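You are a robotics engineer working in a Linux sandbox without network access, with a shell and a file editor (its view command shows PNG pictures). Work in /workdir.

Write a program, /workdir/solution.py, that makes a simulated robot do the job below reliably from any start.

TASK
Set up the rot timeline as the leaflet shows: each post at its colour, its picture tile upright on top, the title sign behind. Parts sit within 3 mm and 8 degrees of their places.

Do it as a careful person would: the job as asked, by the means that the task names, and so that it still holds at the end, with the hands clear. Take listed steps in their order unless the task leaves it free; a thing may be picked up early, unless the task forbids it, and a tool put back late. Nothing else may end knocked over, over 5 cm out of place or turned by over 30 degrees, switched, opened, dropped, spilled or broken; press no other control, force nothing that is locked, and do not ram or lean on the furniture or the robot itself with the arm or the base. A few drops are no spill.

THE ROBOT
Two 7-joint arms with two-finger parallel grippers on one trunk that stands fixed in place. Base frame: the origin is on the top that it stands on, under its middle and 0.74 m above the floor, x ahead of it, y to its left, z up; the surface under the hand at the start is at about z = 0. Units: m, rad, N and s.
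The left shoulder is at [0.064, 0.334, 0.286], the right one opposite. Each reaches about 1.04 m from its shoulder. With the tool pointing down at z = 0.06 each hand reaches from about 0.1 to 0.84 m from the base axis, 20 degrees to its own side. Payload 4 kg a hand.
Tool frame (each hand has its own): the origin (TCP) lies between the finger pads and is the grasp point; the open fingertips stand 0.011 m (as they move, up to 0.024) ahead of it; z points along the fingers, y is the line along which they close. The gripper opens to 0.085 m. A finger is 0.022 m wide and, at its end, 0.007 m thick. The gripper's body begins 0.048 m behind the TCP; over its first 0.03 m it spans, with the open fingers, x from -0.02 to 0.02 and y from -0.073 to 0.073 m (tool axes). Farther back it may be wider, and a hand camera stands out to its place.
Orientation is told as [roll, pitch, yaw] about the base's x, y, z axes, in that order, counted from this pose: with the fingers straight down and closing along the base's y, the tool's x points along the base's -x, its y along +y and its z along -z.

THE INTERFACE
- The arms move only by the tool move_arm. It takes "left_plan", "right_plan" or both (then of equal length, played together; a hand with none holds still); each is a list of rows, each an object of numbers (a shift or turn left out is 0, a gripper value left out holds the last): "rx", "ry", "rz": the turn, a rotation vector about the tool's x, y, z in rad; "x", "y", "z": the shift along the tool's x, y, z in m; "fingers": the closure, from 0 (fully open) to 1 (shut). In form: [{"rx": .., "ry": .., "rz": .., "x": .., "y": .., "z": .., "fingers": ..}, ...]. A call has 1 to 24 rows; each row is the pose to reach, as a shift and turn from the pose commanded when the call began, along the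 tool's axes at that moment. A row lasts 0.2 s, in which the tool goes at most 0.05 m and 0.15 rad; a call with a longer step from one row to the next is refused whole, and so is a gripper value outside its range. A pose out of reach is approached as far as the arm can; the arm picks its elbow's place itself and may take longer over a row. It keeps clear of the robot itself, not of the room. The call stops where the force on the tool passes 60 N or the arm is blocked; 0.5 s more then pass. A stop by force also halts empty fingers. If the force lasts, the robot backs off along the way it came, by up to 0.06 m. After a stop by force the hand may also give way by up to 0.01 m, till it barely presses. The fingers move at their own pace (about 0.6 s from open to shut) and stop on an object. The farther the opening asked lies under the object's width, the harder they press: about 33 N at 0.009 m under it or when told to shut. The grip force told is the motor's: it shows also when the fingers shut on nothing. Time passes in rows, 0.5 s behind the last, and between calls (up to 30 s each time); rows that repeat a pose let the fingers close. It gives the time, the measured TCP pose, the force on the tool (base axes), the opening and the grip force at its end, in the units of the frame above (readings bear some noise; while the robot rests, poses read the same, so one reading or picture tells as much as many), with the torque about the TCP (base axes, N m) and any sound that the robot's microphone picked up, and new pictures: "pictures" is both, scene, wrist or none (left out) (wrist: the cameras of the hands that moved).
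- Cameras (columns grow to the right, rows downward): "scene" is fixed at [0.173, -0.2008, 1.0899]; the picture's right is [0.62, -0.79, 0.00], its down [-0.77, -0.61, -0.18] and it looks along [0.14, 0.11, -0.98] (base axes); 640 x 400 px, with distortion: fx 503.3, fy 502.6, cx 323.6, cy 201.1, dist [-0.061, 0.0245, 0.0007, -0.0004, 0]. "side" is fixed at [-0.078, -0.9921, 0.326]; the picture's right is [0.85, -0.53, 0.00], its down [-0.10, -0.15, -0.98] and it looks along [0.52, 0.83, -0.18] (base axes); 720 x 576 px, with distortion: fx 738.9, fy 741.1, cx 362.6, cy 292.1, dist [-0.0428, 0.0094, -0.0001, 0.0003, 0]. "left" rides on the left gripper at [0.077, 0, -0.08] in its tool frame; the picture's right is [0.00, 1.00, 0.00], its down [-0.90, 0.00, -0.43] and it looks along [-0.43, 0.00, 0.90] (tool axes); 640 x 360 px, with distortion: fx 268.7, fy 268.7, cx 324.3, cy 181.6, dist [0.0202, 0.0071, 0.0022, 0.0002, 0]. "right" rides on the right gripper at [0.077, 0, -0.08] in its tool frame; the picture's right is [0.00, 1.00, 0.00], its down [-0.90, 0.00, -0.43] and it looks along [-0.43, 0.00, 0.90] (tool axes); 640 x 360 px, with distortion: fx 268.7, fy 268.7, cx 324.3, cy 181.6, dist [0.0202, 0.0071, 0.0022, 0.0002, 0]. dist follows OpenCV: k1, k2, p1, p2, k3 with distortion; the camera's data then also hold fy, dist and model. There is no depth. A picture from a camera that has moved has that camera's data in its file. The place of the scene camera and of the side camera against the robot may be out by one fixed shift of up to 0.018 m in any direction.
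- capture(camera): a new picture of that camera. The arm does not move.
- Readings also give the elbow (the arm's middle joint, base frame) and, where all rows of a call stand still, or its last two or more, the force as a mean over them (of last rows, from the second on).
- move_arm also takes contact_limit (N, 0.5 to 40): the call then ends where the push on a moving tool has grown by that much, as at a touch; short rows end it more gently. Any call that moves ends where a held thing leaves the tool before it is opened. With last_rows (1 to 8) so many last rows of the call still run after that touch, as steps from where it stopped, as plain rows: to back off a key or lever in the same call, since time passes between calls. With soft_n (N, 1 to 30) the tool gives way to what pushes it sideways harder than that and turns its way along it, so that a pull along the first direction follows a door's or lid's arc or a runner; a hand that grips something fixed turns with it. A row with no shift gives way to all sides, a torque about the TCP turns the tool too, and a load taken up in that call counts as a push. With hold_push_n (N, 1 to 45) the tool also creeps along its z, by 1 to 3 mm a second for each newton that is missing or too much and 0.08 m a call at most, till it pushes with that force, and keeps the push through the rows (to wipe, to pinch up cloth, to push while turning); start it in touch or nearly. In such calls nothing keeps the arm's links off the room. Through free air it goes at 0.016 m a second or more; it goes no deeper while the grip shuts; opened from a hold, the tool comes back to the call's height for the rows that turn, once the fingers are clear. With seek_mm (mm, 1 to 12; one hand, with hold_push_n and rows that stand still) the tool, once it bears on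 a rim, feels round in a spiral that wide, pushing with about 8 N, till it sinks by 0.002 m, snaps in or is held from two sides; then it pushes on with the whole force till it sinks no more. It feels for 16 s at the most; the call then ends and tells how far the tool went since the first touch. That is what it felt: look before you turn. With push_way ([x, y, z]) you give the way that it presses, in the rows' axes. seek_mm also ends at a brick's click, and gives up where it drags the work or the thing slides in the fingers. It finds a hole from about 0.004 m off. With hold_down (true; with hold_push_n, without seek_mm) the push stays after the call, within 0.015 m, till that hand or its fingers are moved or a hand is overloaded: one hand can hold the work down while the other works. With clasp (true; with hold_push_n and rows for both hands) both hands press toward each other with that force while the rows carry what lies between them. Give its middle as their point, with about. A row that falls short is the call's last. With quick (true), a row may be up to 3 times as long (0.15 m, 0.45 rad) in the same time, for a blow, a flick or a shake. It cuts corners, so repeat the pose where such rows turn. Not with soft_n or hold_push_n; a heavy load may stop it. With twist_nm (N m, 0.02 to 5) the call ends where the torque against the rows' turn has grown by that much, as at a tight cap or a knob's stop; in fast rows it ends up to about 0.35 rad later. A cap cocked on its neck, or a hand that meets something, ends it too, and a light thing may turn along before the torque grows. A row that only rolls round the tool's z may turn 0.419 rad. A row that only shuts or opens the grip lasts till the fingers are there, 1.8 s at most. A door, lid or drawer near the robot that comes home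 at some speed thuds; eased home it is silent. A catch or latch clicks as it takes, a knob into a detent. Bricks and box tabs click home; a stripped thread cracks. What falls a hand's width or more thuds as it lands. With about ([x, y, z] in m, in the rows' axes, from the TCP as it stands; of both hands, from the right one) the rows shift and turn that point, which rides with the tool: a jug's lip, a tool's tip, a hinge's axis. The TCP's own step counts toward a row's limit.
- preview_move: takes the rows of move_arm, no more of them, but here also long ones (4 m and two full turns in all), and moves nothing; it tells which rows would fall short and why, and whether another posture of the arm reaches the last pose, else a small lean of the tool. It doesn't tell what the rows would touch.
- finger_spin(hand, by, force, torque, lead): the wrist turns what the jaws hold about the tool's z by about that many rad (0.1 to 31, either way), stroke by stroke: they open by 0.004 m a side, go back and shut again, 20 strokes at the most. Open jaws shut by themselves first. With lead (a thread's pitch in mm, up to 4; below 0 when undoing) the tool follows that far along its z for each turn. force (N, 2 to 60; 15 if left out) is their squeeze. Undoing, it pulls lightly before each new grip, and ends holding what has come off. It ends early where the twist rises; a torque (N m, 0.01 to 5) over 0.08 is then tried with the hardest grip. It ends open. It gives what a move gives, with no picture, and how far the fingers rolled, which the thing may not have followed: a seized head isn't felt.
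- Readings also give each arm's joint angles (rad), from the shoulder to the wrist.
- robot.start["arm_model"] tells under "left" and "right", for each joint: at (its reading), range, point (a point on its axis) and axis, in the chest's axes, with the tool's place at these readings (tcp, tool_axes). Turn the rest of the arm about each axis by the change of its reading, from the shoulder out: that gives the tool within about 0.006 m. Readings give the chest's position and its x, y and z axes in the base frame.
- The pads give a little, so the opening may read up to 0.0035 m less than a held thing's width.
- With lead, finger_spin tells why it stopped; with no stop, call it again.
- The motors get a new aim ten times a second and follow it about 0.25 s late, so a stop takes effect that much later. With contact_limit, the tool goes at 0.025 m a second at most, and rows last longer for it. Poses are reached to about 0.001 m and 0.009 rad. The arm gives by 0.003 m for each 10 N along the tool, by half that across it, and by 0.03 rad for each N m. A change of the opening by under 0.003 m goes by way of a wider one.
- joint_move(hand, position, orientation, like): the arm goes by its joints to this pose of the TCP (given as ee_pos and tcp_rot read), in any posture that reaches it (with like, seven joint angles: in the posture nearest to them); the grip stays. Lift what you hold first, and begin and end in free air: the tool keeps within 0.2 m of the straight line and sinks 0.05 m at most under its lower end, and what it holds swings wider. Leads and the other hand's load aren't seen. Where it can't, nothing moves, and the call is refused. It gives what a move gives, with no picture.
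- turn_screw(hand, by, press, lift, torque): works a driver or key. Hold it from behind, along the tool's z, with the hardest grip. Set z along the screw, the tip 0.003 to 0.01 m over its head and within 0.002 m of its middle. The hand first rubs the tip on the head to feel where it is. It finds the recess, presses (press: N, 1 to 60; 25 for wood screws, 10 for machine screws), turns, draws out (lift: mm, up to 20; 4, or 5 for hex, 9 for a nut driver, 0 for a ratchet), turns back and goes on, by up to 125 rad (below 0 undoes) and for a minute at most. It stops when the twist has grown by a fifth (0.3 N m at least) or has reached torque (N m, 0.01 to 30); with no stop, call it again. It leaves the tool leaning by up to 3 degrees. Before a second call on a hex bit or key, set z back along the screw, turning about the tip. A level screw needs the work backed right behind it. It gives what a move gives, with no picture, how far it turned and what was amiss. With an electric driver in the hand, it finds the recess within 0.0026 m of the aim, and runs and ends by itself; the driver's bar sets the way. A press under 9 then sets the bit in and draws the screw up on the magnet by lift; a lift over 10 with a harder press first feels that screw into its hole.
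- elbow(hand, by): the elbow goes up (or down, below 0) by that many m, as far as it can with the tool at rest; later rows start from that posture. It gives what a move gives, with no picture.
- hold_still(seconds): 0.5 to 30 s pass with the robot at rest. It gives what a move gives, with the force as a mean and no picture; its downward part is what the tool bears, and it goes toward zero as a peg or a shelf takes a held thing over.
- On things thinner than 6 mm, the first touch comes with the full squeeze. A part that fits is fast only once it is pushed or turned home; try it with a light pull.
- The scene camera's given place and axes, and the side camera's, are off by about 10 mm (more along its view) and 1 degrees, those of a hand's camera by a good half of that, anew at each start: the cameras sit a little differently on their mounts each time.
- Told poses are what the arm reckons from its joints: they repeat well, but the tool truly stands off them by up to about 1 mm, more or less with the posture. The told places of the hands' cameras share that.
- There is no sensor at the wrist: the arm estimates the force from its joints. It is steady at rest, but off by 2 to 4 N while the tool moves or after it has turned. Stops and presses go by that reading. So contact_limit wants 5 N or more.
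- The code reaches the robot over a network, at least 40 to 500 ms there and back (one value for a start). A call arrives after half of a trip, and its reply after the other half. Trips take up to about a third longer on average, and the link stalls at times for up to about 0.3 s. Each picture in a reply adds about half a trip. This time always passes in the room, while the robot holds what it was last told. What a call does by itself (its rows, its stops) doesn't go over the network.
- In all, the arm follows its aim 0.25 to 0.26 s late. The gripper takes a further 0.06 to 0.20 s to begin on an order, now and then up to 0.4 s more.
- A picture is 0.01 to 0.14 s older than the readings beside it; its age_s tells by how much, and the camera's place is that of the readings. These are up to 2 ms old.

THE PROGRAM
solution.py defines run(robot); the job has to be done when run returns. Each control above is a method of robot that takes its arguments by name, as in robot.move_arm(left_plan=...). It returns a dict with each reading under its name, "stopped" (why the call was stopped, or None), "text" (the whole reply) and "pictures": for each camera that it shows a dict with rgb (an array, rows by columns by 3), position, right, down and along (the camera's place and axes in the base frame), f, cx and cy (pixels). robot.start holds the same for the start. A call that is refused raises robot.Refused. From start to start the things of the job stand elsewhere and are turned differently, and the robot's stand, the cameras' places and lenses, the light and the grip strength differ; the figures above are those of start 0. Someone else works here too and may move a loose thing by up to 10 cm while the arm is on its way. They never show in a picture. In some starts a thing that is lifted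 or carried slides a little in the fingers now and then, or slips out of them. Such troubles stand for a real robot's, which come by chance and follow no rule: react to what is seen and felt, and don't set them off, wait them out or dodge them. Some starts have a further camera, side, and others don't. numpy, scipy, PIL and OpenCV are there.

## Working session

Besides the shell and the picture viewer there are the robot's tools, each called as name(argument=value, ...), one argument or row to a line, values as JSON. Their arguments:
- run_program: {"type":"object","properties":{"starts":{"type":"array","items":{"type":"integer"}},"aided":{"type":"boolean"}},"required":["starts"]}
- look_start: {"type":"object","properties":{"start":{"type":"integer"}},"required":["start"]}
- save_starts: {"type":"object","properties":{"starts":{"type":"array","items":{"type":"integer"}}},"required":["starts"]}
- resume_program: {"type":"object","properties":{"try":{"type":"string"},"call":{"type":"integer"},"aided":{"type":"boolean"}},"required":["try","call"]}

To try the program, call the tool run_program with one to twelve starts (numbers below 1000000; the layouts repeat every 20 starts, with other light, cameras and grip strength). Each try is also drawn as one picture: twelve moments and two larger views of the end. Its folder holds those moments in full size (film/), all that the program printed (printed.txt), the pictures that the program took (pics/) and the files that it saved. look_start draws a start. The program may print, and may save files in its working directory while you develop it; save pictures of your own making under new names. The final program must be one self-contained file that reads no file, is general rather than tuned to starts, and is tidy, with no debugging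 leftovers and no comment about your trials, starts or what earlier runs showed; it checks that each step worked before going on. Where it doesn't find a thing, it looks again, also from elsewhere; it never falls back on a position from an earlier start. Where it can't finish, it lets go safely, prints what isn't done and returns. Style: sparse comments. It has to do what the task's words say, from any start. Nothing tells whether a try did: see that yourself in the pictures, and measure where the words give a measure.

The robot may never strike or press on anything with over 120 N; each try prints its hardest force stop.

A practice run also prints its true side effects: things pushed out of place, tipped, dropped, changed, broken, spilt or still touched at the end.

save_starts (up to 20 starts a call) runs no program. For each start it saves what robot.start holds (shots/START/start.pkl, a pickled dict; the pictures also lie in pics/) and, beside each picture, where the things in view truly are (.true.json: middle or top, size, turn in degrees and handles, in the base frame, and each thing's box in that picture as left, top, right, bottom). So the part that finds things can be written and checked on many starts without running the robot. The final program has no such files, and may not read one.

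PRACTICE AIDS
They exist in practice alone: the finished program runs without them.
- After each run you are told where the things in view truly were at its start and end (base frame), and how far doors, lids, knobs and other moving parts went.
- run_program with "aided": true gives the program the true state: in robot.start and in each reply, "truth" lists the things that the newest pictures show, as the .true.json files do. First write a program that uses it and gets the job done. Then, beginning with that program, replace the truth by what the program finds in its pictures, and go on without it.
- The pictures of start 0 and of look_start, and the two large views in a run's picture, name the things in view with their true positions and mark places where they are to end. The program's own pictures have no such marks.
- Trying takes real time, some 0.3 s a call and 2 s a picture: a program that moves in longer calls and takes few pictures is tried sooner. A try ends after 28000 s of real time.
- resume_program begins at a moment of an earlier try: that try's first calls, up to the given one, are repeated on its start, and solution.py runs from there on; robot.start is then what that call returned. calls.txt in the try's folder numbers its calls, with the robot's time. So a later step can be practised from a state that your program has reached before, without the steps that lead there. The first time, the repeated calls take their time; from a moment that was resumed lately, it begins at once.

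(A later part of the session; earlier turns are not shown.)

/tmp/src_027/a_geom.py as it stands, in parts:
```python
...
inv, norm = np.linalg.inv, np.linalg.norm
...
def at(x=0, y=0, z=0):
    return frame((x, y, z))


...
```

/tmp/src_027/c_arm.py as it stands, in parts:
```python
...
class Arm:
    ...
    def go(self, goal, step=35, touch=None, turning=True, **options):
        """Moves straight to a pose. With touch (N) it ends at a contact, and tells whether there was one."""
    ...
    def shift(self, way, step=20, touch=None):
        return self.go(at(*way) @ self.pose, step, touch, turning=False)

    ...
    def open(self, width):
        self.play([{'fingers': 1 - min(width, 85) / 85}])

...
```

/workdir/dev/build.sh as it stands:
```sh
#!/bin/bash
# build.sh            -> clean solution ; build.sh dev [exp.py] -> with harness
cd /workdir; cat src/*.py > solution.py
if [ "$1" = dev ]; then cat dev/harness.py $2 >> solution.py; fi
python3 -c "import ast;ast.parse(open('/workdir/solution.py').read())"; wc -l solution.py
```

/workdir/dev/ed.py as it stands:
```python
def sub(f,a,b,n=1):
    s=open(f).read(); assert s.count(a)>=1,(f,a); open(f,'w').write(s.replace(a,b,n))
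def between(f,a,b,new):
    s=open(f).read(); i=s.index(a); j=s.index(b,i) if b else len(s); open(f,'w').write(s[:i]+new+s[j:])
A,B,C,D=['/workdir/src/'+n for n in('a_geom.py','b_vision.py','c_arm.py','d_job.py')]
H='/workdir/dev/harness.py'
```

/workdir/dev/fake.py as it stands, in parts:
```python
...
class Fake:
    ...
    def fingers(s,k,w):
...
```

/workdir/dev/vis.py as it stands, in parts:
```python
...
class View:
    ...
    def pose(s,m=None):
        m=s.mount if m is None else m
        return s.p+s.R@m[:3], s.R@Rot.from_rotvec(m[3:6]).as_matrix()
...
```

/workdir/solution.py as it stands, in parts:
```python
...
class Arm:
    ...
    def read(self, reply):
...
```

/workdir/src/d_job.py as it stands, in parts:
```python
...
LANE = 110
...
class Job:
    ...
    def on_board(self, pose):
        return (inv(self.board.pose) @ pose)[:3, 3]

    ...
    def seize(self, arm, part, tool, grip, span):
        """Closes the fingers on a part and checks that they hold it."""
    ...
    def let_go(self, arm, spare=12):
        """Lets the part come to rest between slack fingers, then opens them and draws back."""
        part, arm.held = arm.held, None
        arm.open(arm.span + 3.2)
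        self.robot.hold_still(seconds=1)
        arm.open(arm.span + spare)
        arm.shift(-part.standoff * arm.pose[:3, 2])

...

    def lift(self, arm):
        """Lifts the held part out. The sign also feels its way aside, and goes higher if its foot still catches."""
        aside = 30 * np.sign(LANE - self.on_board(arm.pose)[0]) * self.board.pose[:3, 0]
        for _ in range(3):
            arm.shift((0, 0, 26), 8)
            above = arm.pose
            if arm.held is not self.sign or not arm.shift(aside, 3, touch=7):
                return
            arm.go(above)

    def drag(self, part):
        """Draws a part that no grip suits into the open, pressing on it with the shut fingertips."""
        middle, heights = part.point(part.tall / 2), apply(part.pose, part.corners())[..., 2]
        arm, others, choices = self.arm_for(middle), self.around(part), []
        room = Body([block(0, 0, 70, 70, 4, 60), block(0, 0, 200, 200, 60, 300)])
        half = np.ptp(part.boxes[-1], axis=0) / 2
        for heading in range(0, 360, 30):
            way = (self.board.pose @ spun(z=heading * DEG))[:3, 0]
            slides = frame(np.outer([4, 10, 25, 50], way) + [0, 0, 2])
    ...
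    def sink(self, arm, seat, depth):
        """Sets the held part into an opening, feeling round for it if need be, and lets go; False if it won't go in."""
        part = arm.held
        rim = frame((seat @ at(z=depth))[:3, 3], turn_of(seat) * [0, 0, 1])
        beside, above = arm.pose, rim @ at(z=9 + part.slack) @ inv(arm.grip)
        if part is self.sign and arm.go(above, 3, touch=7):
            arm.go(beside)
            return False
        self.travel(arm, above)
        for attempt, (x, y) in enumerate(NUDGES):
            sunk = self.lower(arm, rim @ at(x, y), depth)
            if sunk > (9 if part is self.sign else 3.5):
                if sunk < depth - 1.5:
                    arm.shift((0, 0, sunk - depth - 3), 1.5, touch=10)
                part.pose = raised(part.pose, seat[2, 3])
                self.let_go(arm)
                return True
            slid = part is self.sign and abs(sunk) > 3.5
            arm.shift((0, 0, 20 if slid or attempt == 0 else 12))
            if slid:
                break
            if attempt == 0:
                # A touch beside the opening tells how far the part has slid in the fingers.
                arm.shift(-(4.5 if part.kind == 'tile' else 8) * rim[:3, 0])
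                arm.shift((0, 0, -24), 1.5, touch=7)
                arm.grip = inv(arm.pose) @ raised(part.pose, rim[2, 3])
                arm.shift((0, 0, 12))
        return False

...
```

```bash
cd /workdir; f=runs/028_start202/debug.txt; n=$(grep -n "RESULT 1" $f | cut -d: -f1); m=$(grep -n "slipped out" $f | head -1| cut -d: -f1); sed -n "$n,$((m+6))p" $f | cut -c1-150 | sed 's/ q \[[^]]*\]//'
```

```text
[177 293] RESULT 1 True [-1.88  0.42 67.64] 1
[177 293] grip right place [319.91 195.06 125.48] [ 0.02 -0.   -1.  ] (3, 19)
[178 295]       open r 19 -> 18.9
[179 296]       go r [318.7 195.3 241.5] err [ 0.5 -0.1 -0.5] [1. 3. 4.]  w 18.9
[180 297]       go r [318.7 195.3 190.5] err [-0.4  0.2  1.2] [ 3.  2. -5.]  w 18.9
[181 301]       go r [319.9 195.1 128.5] err [-0.1  0.1 -0.7] [-1. -4.  2.]  w 18.9
[182 302]       go r [319.9 195.1 125.5] err [ 0.9 -0.2  0.3] [-1. -4.  2.]  w 18.9
[183 303]       open r 0 -> 2.8
[184 304]       go r [320.3 195.  152. ] err [-0.4  0.5  0. ] [ 1.  0. -0.]  w 2.8
[185 306]       go r [349.9 195.5 152. ] err [-24.6   0.7  -0.4] [-5. 19.  2.] touch w 3.1
[186 307]       go r [319.9 195.5 152. ] err [ 1.2 -0.8  0. ] [  7. -12.  -4.]  w 2.8
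[187 309]       go r [321.1 194.7 178. ] err [1.1 0.  0.2] [-0. -9. -0.]  w 2.8
[188 311]       go r [352.2 194.7 178.2] err [-0.2 -0.5 -0.4] [ 0. -0. -1.]  w 2.8
[188 311] == put_back right 
[188 311] == stand_sign right 
[189 312]       go r [366.9 194.5 177.9] err [-0.5  0.8  0. ] [ 0.  4. -2.]  w 2.8
[191 320]       go r [366.4 195.3  89.5] err [ 0.  -0.5 49.4] [-2. -2.  0.] touch w 2.8
[192 321]       open r 6.2 -> 6.5
[193 323]       go r [366.4 194.8 117. ] err [-0.2  0.  -0.7] [ 0.  2. -0.]  w 6.5
[194 324]       open r 0 -> 2.8
[195 325]       go r [366.3 194.8 147.5] err [0.4 0.2 0.7] [0. 0. 0.]  w 2.8
[196 325]    align title sign q 0.22 [-0.05  0.07  0.  ] [ 0.01 -0.29  0.01] true d=[-0.67 47.01 -0.3 ] yaw -90.0 tilt 0
[196 325]    align title sign q 0.35 [-0.29  0.04  0.  ] [ 0.02 -0.54  0.06] true d=[-0.71 35.03 -0.28] yaw -90.0 tilt 0
[196 325]    align title sign q 0.48 [ 0.32  2.85 -0.12] [-0.   -0.23 -0.03] true d=[-1.04 20.24 -0.12] yaw -90.0 tilt 0
[196 325]    align title sign q 0.38 [ 0.14 -3.68  0.13] [-0.02  0.16  0.02] true d=[-0.48 14.79 -0.36] yaw -90.0 tilt 0
[196 325]    align title sign q 0.76 [ 0.18 -1.42 -0.35] [0.08 0.01 0.02] true d=[-0.7   0.43  0.14] yaw -90.0 tilt 0
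[196 325]    align title sign q 0.65 [ 0.33  0.   -0.14] [-0.01 -0.42  0.1 ] true d=[ -1.31 -12.91  -0.04] yaw -90.0 tilt 0
[196 325]    align title sign q 0.52 [ 0.29  0.   -0.26] [-0.01 -0.45  0.1 ] true d=[ -1.33 -24.91   0.11] yaw -90.0 tilt 0
[197 329]       go r [455.5 -40.4 148.2] err [ 0.1 -0.2 -0.1] [-2. -3. -3.]  w 2.8
[198 332]       go r [ 487.5 -203.9  148.2] err [ 0.5  0.6 -0.1] [-2. -3.  6.]  w 2.8
[199 333]       go r [ 487.5 -203.9  147.8] err [1.  0.2 0.4] [ 1.  3. -2.]  w 2.8
[200 333]       go r [ 487.5 -203.9  144.8] err [-0.9 -0.9 -0.6] [-1.  5. -2.]  w 2.8
[201 334]       go r [ 487.5 -203.9  140.8] err [ 0.4  0.5 -0. ] [ 4. -7.  6.]  w 2.8
[202 338]       go r [ 487.5 -203.9  116.8] err [-0.2 -0.3  3.9] [ 3. -4.  4.] touch w 2.8
[202 338] sunk 16.1
[203 340]       open r 6.2 -> 5.3
[205 343]       open r 15 -> 15.2
[206 344]       go r [ 487.1 -204.1  185.5] err [0.2 0.3 0.5] [ 0. -1. -1.]  w 15.2
[206 344] == set_up title sign 
[206 344] == find title sign 
[206 344] == follow_kit 
[207 345]       go r [ 487.3 -203.8  220. ] err [-0.2  0.   0.4] [-0.  0.  0.]  w 15.2
[208 348]       go r [ 290. -570.  220.] err [ 0.3 -0.8 -1.6] [ 2. -4.  4.]  w 15.2
[209 348]    spot 0.94 [376.02  88.78]
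[209 348] == sight title sign 
[210 350]       go r [ 290.3 -570.8  237. ] err [0.3 0.3 0.2] [-4.  1.  2.]  w 15.2
[211 353]       go r [ 427.8 -245.   237. ] err [ 1.6 -0.4  0.7] [ 4. -2. -7.]  w 15.2
[213 355]       go r [ 547.8 -244.9  237.7] err [ 0.6  0.2 -0.6] [-0.  9.  2.]  w 15.2
[214 355]    align title sign q 0.90 [-0.69  0.1  -0.22] [-0.16  1.42 -0.03] true d=[0.42 0.06 0.74] yaw -90.0 tilt 1
[214 355]    rate [0.58]
[214 355] sight -> True
[214 355] sits False [ 166.83 -399.61   -4.72]
[214 355] == bring title sign 
[214 355] grip right place [ 489.61 -204.93  120.75] [-0.02 -0.   -1.  ] (3, 19)
[215 356]       open r 19 -> 19.2
[216 358]       go r [ 491.2 -204.7  237.2] err [-0.7  0.3 -0.2] [-2. -1.  1.]  w 19.2
[217 359]       go r [ 491.2 -204.7  185.7] err [ 0.5  0.3 -0.1] [-1.  3. -1.]  w 19.2
[218 362]       go r [ 489.7 -204.9  123.7] err [ 0.8 -0.6  0.3] [-1.  3. -1.]  w 19.2
[219 364]       go r [ 489.6 -204.9  120.8] err [-1.  -0.1  0. ] [  5. -10.  -1.]  w 19.2
[220 365]       open r 0 -> 2.8
[221 366]       go r [ 488.6 -205.   146.8] err [0.2 0.6 0.1] [-0.  0.  0.]  w 4.3
[222 368]       go r [ 458.8 -204.4  146.9] err [25.2 -0.8  0.7] [  1. -18.  -0.] touch w 3.1
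[223 369]       go r [ 488.8 -204.4  146.9] err [-0.5  0.4  0.2] [-4. 13.  0.]  w 3.1
[224 370]       go r [ 488.3 -204.   173.1] err [-1.1  0.6 -1. ] [ 2. 12. -0.]  w 2.8
[225 373]       go r [ 457.2 -203.4  172.1] err [ 0.5 -0.3 -0.2] [-0. -1. -0.]  w 2.8
[225 373] == insert right title sign
[225 373] == stand_sign right 
[225 373] FORCED {'in': ['stand_sign', 'carry'], 'skip': -1, 'row': 1, 'n': 1} 9
[226 374] TROUBLE the title sign slipped out
[227 376]       go r [ 458.4 -156.6  221.4] err [-0.1 -0.3  0.5] [-1. -2. -2.]  w 0.0
[227 376] == find title sign 
[227 376] == follow_kit 
[228 380]       go r [ 290.  -570.   221.9] err [ 0.8 -0.1  0.1] [-2.  5.  4.]  w 0.0
[229 380]    spot 0.81 [376.02  88.78]
[229 380] == sight title sign 
```

```bash
cd /workdir/dev; python3 - <<'E'
from ed import *
between(D,"    def lift(self, arm):","    def drag(self, part):",'''    def regrip(self, arm, tool, grip):
        """Takes the held part anew while it stands between slack fingers."""
        part, arm.held = arm.held, None
        arm.open(arm.span + 3.2)
        arm.go(tool, 3, touch=10)
        self.seize(arm, part, tool, grip, arm.span)

    def lift(self, arm):
        """Lifts the held part out. The sign also feels its way aside, and is taken anew if its foot still catches."""
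        start, aside = arm.pose, 30 * np.sign(LANE - self.on_board(arm.pose)[0]) * self.board.pose[:3, 0]
        for _ in range(4):
            arm.shift((0, 0, 26), 8)
            above = arm.pose
            if arm.held is not self.sign or not arm.shift(aside, 3, touch=7):
                return
            arm.go(above)
            self.regrip(arm, start, arm.grip)

''')
sub(D,'''                arm.open(arm.span + 3.2)
                arm.go(tool, 3, touch=10)
                self.seize(arm, sign, tool, inv(grip), arm.span)
''','''                self.regrip(arm, tool, inv(grip))
''')
E
cd ..; dev/build.sh dev dev/exp_slide.py; grep -h "go r.*touch" runs/028_start*/debug.txt | wc -l; for s in 17 11 1; do grep -A14 "'in': \['aim'" runs/028_start$s/debug.txt | cut -c1-150 | sed 's/ q \[[^]]*\]//'; done
```

```text
1519 solution.py
152
[344 564] FORCED {'in': ['aim', 'carry'], 'skip': -1, 'row': -1} 2
[347 568]       go r [348.1  44.5 149.2] err [0.2 0.2 0.3] [ 1.  3. -3.]  w 2.9
[348 568]    align title sign q 0.70 [-0.79  2.23 -0.16] [0.19 0.01 0.17] true d=[ -0.38  -1.32 -30.94] yaw -90.0 tilt 0
[348 568]    align base q 1.00 [-0.68 -0.01  0.16] [-0.01 -0.   -0.01] 
[349 570]       go r [324.2  42.2 151.6] err [3.2 0.5 0.3] [  7. -17.  -8.]  w 4.3
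[350 571]       go r [324.2  42.2 151.9] err [-0.1  0.7  1.1] [ 2. -3.  1.]  w 5.0
[351 572]       go r [324.2  42.2 148.6] err [-0.2  0.1  1.3] [ 4. -3.  1.]  w 5.0
[352 573]       go r [324.2  42.2 144.6] err [ 1.8 -0.1  4.9] [  1. -19.  -8.] touch w 4.7
[352 573] sunk -8.9
[353 574]       go r [326.   42.1 169.5] err [-0.1  0.2 -0.7] [1. 1. 9.]  w 3.6
[353 574] == follow_kit 
[354 574]    spot 0.57 [364.02 -55.22]
[354 574] == stand_sign right 
[355 576]       go r [369.2  42.3 168.8] err [-1.   0.1 -0.7] [-2. 10.  2.]  w 2.9
[356 580]       go r [368.2  42.4  90.1] err [ 0.   0.2 60. ] [ 0.  4. -0.] touch w 2.9
[345 592] FORCED {'in': ['aim', 'carry'], 'skip': -1, 'row': -1} 2
[348 596]       go r [296.5  -5.1 148.3] err [-0.  -1.1 -0. ] [-1.  4.  4.]  w 2.8
[349 596]    align title sign q 0.50 [-0.06  0.24 -0.1 ] [ 0.   -0.05 -0.  ] true d=[  0.67  -0.25 -30.7 ] yaw -90.0 tilt 0
[349 596]    align base q 1.00 [-0.08 -0.06 -0.2 ] [ 0.01  0.   -0.01] 
[350 599]       go r [272.5  -5.4 150.2] err [1.9 0.2 0.1] [ -2. -18.  -6.]  w 4.8
[351 600]       go r [272.5  -5.4 147.2] err [0.3 0.7 1.8] [ 2. -3. -7.]  w 5.2
[352 601]       go r [272.5  -5.4 143.2] err [0.9 0.9 4.7] [ 3. -8. -4.] touch w 5.2
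[352 601] sunk -8.7
[353 602]       go r [273.4  -4.5 167.9] err [-1.1 -0.1 -0.3] [ 2. 10.  8.]  w 4.4
[353 602] == follow_kit 
[354 602]    spot 0.61 [ 290. -118.]
[354 602] == stand_sign right 
[355 605]       go r [317.5  -5.4 167.6] err [-0.7  0.4 -1.5] [-7. 15.  4.]  w 2.8
[356 608]       go r [316.8  -5.   89.1] err [ 0.2 -0.3 59.9] [ 2. -2.  0.] touch w 2.8
[357 610]       open r 6.2 -> 6.0
[363 572] FORCED {'in': ['aim', 'carry'], 'skip': -1, 'row': -1} 2
[366 575]       go r [295.9  94.8 147.8] err [ 0.1  0.7 -0.2] [-1.  5.  3.]  w 2.9
[367 575]    align title sign q 0.69 [-0.72 -0.38 -0.02] [-0.   -0.24  0.09] true d=[  0.68   0.53 -30.38] yaw -90.0 tilt 0
[367 575]    align base q 0.86 [-0.09  0.14  0.02] [-0.   -0.   -0.01] 
[368 577]       go r [272.4  95.2 149.8] err [ 3.4 -0.2  0.3] [  1. -25.  -7.]  w 4.8
[369 578]       go r [272.4  95.2 150.1] err [ 0.2 -0.1  1. ] [ 1. -2. -3.]  w 5.5
[370 579]       go r [272.4  95.2 146.8] err [-0.6  0.7  0.9] [ 6. -2. -2.]  w 6.0
[371 580]       go r [272.4  95.2 142.8] err [-0.2  0.9  3.7] [ 6. -1. -0.]  w 6.0
[372 581]       go r [272.4  95.2 120.8] err [ 2.4  0.7 26.1] [  6. -20.  -7.] touch w 5.3
[372 581] sunk -8.2
[373 582]       go r [274.8  95.9 166.9] err [-0.1  0.4 -1.2] [0. 2. 7.]  w 3.6
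[373 582] == follow_kit 
[374 582]    spot 0.73 [305.95 -23.19]
[374 582] == stand_sign right 
[375 584]       go r [317.4  95.3 165.7] err [-2.1 -0.3 -1.2] [-1. 17. -0.]  w 2.9
```

```bash
cd /workdir/dev; python3 - <<'E'
from ed import *
sub(D,'''        if part is self.sign and arm.go(above, 3, touch=7):
            arm.go(beside)
''','''        if part is self.sign and (arm.go(above, 3, touch=7) or arm.width > arm.span + 0.8):
            arm.go(beside)
''')
sub(D,'''        beside, above = arm.pose, rim @ at(z=9 + part.slack) @ inv(arm.grip)
''','''        beside, above = arm.pose, rim @ at(z=9 + part.slack) @ inv(arm.grip)
        # A sign that has slid down meets the base with its foot, which pries the fingers apart.
''')
E
cd ..; dev/build.sh dev dev/exp_slide.py; cat runs/02[678]_*/debug.txt | grep "open . 0 -> [23]\." | awk '{print $NF}' | sort | uniq -c
```

```text
1520 solution.py
    111 2.8
     98 2.9
      5 3.1
      6 3.2
```

run_program(
  starts=[202,204,10,5],
  aided=true,
)

```text
start 202: the program ran to its end; ended at 1154 s after 718 calls; force stops 0; side effects: none; picture: runs/029_start202/film.png
truly, at the start (base frame, m): green post middle [0.335, 0.385, 0.035], turned -90.0 degrees; apple core tile middle [0.415, -0.205, 0.034], turned -90.0 degrees; yellow post middle [0.335, 0.325, 0.042], turned -90.0 degrees; carton tile middle [0.335, -0.145, 0.034], turned -90.0 degrees; orange post middle [0.335, 0.445, 0.049], turned -90.0 degrees; shirt tile middle [0.415, -0.265, 0.034], turned -90.0 degrees; red post middle [0.415, 0.325, 0.056], turned -90.0 degrees; tin can tile middle [0.335, -0.205, 0.034], turned -90.0 degrees; purple post middle [0.415, 0.445, 0.063], turned -90.0 degrees; bottle tile middle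 [0.415, -0.145, 0.034], turned -90.0 degrees; blue post middle [0.415, 0.385, 0.07], turned -90.0 degrees; cracked cup tile middle [0.335, -0.265, 0.034], turned -90.0 degrees; title sign middle [0.487, -0.205, 0.08], turned -90.0 degrees; timeline leaflet middle [0.625, 0.09, 0.133], turned -90.0 degrees; timeline board middle [0.36, 0.09, 0.014], turned -90.0 degrees; timeline base middle [0.29, 0.09, 0.019], turned -90.0 degrees
truly, at the end (base frame, m): green post middle [0.335, 0.385, 0.035], turned -90.0 degrees; apple core tile middle [0.415, -0.205, 0.034], turned -90.0 degrees; yellow post middle [0.335, 0.325, 0.042], turned -90.0 degrees; carton tile middle [0.335, -0.145, 0.034], turned -90.0 degrees; orange post middle [0.335, 0.445, 0.049], turned -90.0 degrees; shirt tile middle [0.415, -0.265, 0.034], turned -90.0 degrees; red post middle [0.415, 0.325, 0.056], turned -90.0 degrees; tin can tile middle [0.335, -0.205, 0.034], turned -90.0 degrees; purple post middle [0.415, 0.445, 0.063], turned -90.0 degrees; bottle tile middle [0.415, -0.145, 0.034], turned -90.0 degrees; blue post middle [0.415, 0.385, 0.07], turned -90.0 degrees; cracked cup tile middle [0.335, -0.265, 0.034], turned -90.0 degrees; title sign middle [0.321, 0.195, 0.084], turned -90.0 degrees; orange t-shirt middle [0.304, 0.657, 0.03], its own corners (two of the hem, then the upper outer ends) [[0.336, 0.668, 0.009], [0.31, 0.675, 0.001], [0.245, 0.743, 0.001], [0.331, 0.557, 0.002]], the middle of its top edge [0.26, 0.64, 0.002], 22% lying open; red napkin middle [0.334, -0.45, 0.012], its own corners [[0.366, -0.476, 0.001], [0.322, -0.524, 0.021], [0.282, -0.486, 0.012], [0.41, -0.369, 0.001]], 33% lying open
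0 True [ 0.2  1.2 67.5] 0
1 True [-0.2  0.3 67.7] 0
2 True [-0.8  0.4 67.7] 0
3 True [-1.6 -0.4 67.8] 1
4 True [-1.3  0.7 68. ] 1
5 True [-0.4  1.1 68. ] 0
6 True [-1.4  0.8 68.1] 1
7 True [-1.6  0.5 68. ] 1
cpu 24 calls 718 time 1153.8

start 204: the program ran to its end; ended at 1115 s after 628 calls; force stops 0; side effects: none; picture: runs/029_start204/film.png
truly, at the start (base frame, m): green post middle [0.335, 0.285, 0.035], turned -90.0 degrees; apple core tile middle [0.415, -0.305, 0.034], turned -90.0 degrees; yellow post middle [0.335, 0.225, 0.042], turned -90.0 degrees; carton tile middle [0.335, -0.245, 0.034], turned -90.0 degrees; orange post middle [0.335, 0.345, 0.049], turned -90.0 degrees; shirt tile middle [0.415, -0.365, 0.034], turned -90.0 degrees; red post middle [0.415, 0.225, 0.056], turned -90.0 degrees; tin can tile middle [0.335, -0.305, 0.034], turned -90.0 degrees; purple post middle [0.415, 0.345, 0.063], turned -90.0 degrees; bottle tile middle [0.415, -0.245, 0.034], turned -90.0 degrees; blue post middle [0.415, 0.285, 0.07], turned -90.0 degrees; cracked cup tile middle [0.335, -0.365, 0.034], turned -90.0 degrees; title sign middle [0.487, -0.305, 0.08], turned -90.0 degrees; timeline board middle [0.36, -0.01, 0.014], turned -90.0 degrees; timeline leaflet middle [0.629, -0.051, 0.133], turned -90.0 degrees; timeline base middle [0.29, -0.01, 0.019], turned -90.0 degrees
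truly, at the end (base frame, m): green post middle [0.335, 0.285, 0.035], turned -90.0 degrees; apple core tile middle [0.415, -0.305, 0.034], turned -90.0 degrees; yellow post middle [0.335, 0.225, 0.042], turned -90.0 degrees; carton tile middle [0.335, -0.245, 0.034], turned -90.0 degrees; orange post middle [0.335, 0.345, 0.049], turned -90.0 degrees; shirt tile middle [0.415, -0.365, 0.034], turned -90.0 degrees; red post middle [0.415, 0.225, 0.056], turned -90.0 degrees; tin can tile middle [0.335, -0.305, 0.034], turned -90.0 degrees; purple post middle [0.415, 0.345, 0.063], turned -90.0 degrees; bottle tile middle [0.415, -0.245, 0.034], turned -90.0 degrees; blue post middle [0.415, 0.285, 0.07], turned -90.0 degrees; cracked cup tile middle [0.335, -0.365, 0.034], turned -90.0 degrees; title sign middle [0.325, 0.096, 0.084], turned -90.0 degrees; orange t-shirt middle [0.304, 0.557, 0.03], its own corners (two of the hem, then the upper outer ends) [[0.336, 0.568, 0.009], [0.31, 0.575, 0.001], [0.246, 0.643, 0.001], [0.331, 0.457, 0.002]], the middle of its top edge [0.26, 0.54, 0.002], 22% lying open; red napkin middle [0.334, -0.55, 0.012], its own corners [[0.366, -0.576, 0.001], [0.322, -0.624, 0.021], [0.282, -0.586, 0.012], [0.41, -0.469, 0.001]], 33% lying open
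0 True [-0.  -0.5 67.4] 0
1 True [-1.1  0.4 67.4] 1
2 True [ 0.9 -0.6 67.3] 1
3 True [ 1.9 -0.8 67.4] 1
4 True [-1.6 -0.9 67.3] 1
5 True [-1.5 -0.6 67.3] 1
6 True [-0.5 -0.8 67.2] 0
7 True [ 1.4  0.2 67.2] 1
cpu 26 calls 628 time 1115.1

start 10: the program ran to its end; ended at 1036 s after 622 calls; force stops 0; side effects: none; picture: runs/029_start10/film.png
truly, at the start (base frame, m): green post middle [0.335, 0.335, 0.035], turned -90.0 degrees; apple core tile middle [0.415, -0.255, 0.034], turned -90.0 degrees; yellow post middle [0.335, 0.275, 0.042], turned -90.0 degrees; carton tile middle [0.335, -0.195, 0.034], turned -90.0 degrees; orange post middle [0.335, 0.395, 0.049], turned -90.0 degrees; shirt tile middle [0.415, -0.315, 0.034], turned -90.0 degrees; red post middle [0.415, 0.275, 0.056], turned -90.0 degrees; tin can tile middle [0.335, -0.255, 0.034], turned -90.0 degrees; purple post middle [0.415, 0.395, 0.063], turned -90.0 degrees; bottle tile middle [0.415, -0.195, 0.034], turned -90.0 degrees; blue post middle [0.415, 0.335, 0.07], turned -90.0 degrees; cracked cup tile middle [0.335, -0.315, 0.034], turned -90.0 degrees; title sign middle [0.487, -0.255, 0.08], turned -90.0 degrees; timeline board middle [0.36, 0.04, 0.014], turned -90.0 degrees; timeline base middle [0.29, 0.04, 0.019], turned -90.0 degrees; timeline leaflet middle [0.635, 0.013, 0.133], turned -91.0 degrees
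truly, at the end (base frame, m): green post middle [0.335, 0.335, 0.035], turned -90.0 degrees; apple core tile middle [0.415, -0.255, 0.034], turned -90.0 degrees; yellow post middle [0.335, 0.275, 0.042], turned -90.0 degrees; carton tile middle [0.335, -0.195, 0.034], turned -90.0 degrees; orange post middle [0.335, 0.395, 0.049], turned -90.0 degrees; shirt tile middle [0.415, -0.315, 0.034], turned -90.0 degrees; red post middle [0.415, 0.275, 0.056], turned -90.0 degrees; tin can tile middle [0.335, -0.255, 0.034], turned -90.0 degrees; purple post middle [0.415, 0.395, 0.063], turned -90.0 degrees; bottle tile middle [0.415, -0.195, 0.034], turned -90.0 degrees; blue post middle [0.415, 0.335, 0.07], turned -90.0 degrees; cracked cup tile middle [0.335, -0.315, 0.034], turned -90.0 degrees; title sign middle [0.322, 0.145, 0.084], turned -90.0 degrees; orange t-shirt middle [0.304, 0.607, 0.03], its own corners (two of the hem, then the upper outer ends) [[0.336, 0.618, 0.009], [0.31, 0.625, 0.001], [0.246, 0.693, 0.001], [0.331, 0.507, 0.002]], the middle of its top edge [0.26, 0.59, 0.002], 22% lying open; red napkin middle [0.334, -0.5, 0.012], its own corners [[0.365, -0.527, 0.001], [0.321, -0.574, 0.021], [0.282, -0.536, 0.012], [0.409, -0.42, 0.001]], 33% lying open
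0 True [ 0.2  0.4 68. ] 0
1 True [ 0.3  0.3 68. ] 1
2 True [-1.7  1.  68. ] 2
3 True [-0.4  0.1 67.9] 1
4 True [-0.6  0.9 68. ] 1
5 True [-0.4  0.9 68. ] 1
6 True [ 0.5 -0.  68. ] 0
7 True [ 0.4 -0.2 68. ] 0
cpu 24 calls 622 time 1036.2

start 5: the program ran to its end; ended at 1172 s after 760 calls; force stops 0; side effects: none; picture: runs/029_start5/film.png
truly, at the start (base frame, m): green post middle [0.285, 0.235, 0.035], turned -90.0 degrees; apple core tile middle [0.365, -0.355, 0.034], turned -90.0 degrees; yellow post middle [0.285, 0.175, 0.042], turned -90.0 degrees; carton tile middle [0.285, -0.295, 0.034], turned -90.0 degrees; orange post middle [0.285, 0.295, 0.049], turned -90.0 degrees; shirt tile middle [0.365, -0.415, 0.034], turned -90.0 degrees; red post middle [0.365, 0.175, 0.056], turned -90.0 degrees; tin can tile middle [0.285, -0.355, 0.034], turned -90.0 degrees; purple post middle [0.365, 0.295, 0.063], turned -90.0 degrees; bottle tile middle [0.365, -0.295, 0.034], turned -90.0 degrees; blue post middle [0.365, 0.235, 0.07], turned -90.0 degrees; cracked cup tile middle [0.285, -0.415, 0.034], turned -90.0 degrees; title sign middle [0.437, -0.355, 0.08], turned -90.0 degrees; timeline board middle [0.31, -0.06, 0.014], turned -90.0 degrees; timeline base middle [0.24, -0.06, 0.019], turned -90.0 degrees; timeline leaflet middle [0.582, -0.122, 0.133], turned -88.0 degrees
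truly, at the end (base frame, m): green post middle [0.285, 0.235, 0.035], turned -90.0 degrees; apple core tile middle [0.365, -0.355, 0.034], turned -90.0 degrees; yellow post middle [0.285, 0.175, 0.042], turned -90.0 degrees; carton tile middle [0.285, -0.295, 0.034], turned -90.0 degrees; orange post middle [0.285, 0.295, 0.049], turned -90.0 degrees; shirt tile middle [0.365, -0.415, 0.034], turned -90.0 degrees; red post middle [0.365, 0.175, 0.056], turned -90.0 degrees; tin can tile middle [0.285, -0.355, 0.034], turned -90.0 degrees; purple post middle [0.365, 0.295, 0.063], turned -90.0 degrees; bottle tile middle [0.365, -0.295, 0.034], turned -90.0 degrees; blue post middle [0.365, 0.235, 0.07], turned -90.0 degrees; cracked cup tile middle [0.285, -0.415, 0.034], turned -90.0 degrees; title sign middle [0.275, 0.046, 0.084], turned -90.0 degrees; orange t-shirt middle [0.254, 0.507, 0.03], its own corners (two of the hem, then the upper outer ends) [[0.286, 0.518, 0.009], [0.26, 0.525, 0.001], [0.196, 0.593, 0.001], [0.281, 0.407, 0.002]], the middle of its top edge [0.21, 0.49, 0.002], 22% lying open; red napkin middle [0.284, -0.6, 0.012], its own corners [[0.316, -0.626, 0.001], [0.272, -0.674, 0.021], [0.232, -0.636, 0.012], [0.36, -0.519, 0.001]], 33% lying open
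0 True [ 1.1  0.1 68. ] 1
1 True [-0.   0.1 68. ] 0
2 True [ 0.3  0.  68.1] 0
3 True [-1.5  0.2 68.1] 1
4 True [-2.3 -0.1 67.9] 2
5 True [-0.  -0.7 68. ] 0
6 True [-0.3 -1.1 68. ] 0
7 True [ 0.8 -0.  68.1] 1
cpu 29 calls 760 time 1171.5
```

```bash
cd /workdir; dev/build.sh; cp -r src /tmp/src_029; awk 'length>120{print FILENAME": "FNR": "length}' solution.py; python3 -m pyflakes solution.py 2>&1 | head; python3 - <<'E'
import re,ast,collections
s=open('/workdir/solution.py').read()
t=ast.parse(s)
names=[n.name for n in ast.walk(t) if isinstance(n,(ast.FunctionDef,ast.ClassDef))]+[x.id for n in t.body if isinstance(n,ast.Assign) for tt in n.targets for x in ast.walk(tt) if isinstance(x,ast.Name)]
print([n for n in names if len(re.findall(r'\b'+n+r'\b',s))<2])
print(re.findall(r'.*(?:truth|open\(\'|pickle|print).*',s))
E
grep -n "#" solution.py | grep -v "# ----"
```

```text
1402 solution.py
python3.13: No module named pyflakes
[]
['                print(trouble)', '                print(trouble)', '        print(trouble)', "    print('not done: ' + ', '.join(missing) if missing else 'the timeline is set up')"]
151:# The share of red, green and blue light that a tile's border takes away, against the white panel inside it.
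184:        # How far a hand draws back to be free of it, and the room left under it for sliding in the fingers.
510:OVERRUN = 90  # how far a hand goes on before it stops for a part that has slipped out
669:SHOWS = 0.2  # the least rating of a part that is really there
1259:        # A sign that has slid down meets the base with its foot, which pries the fingers apart.
1277:                # A touch beside the opening tells how far the part has slid in the fingers.
1353:                # The tall sign can lean far in its slot, so it is worth setting straight more often.
```

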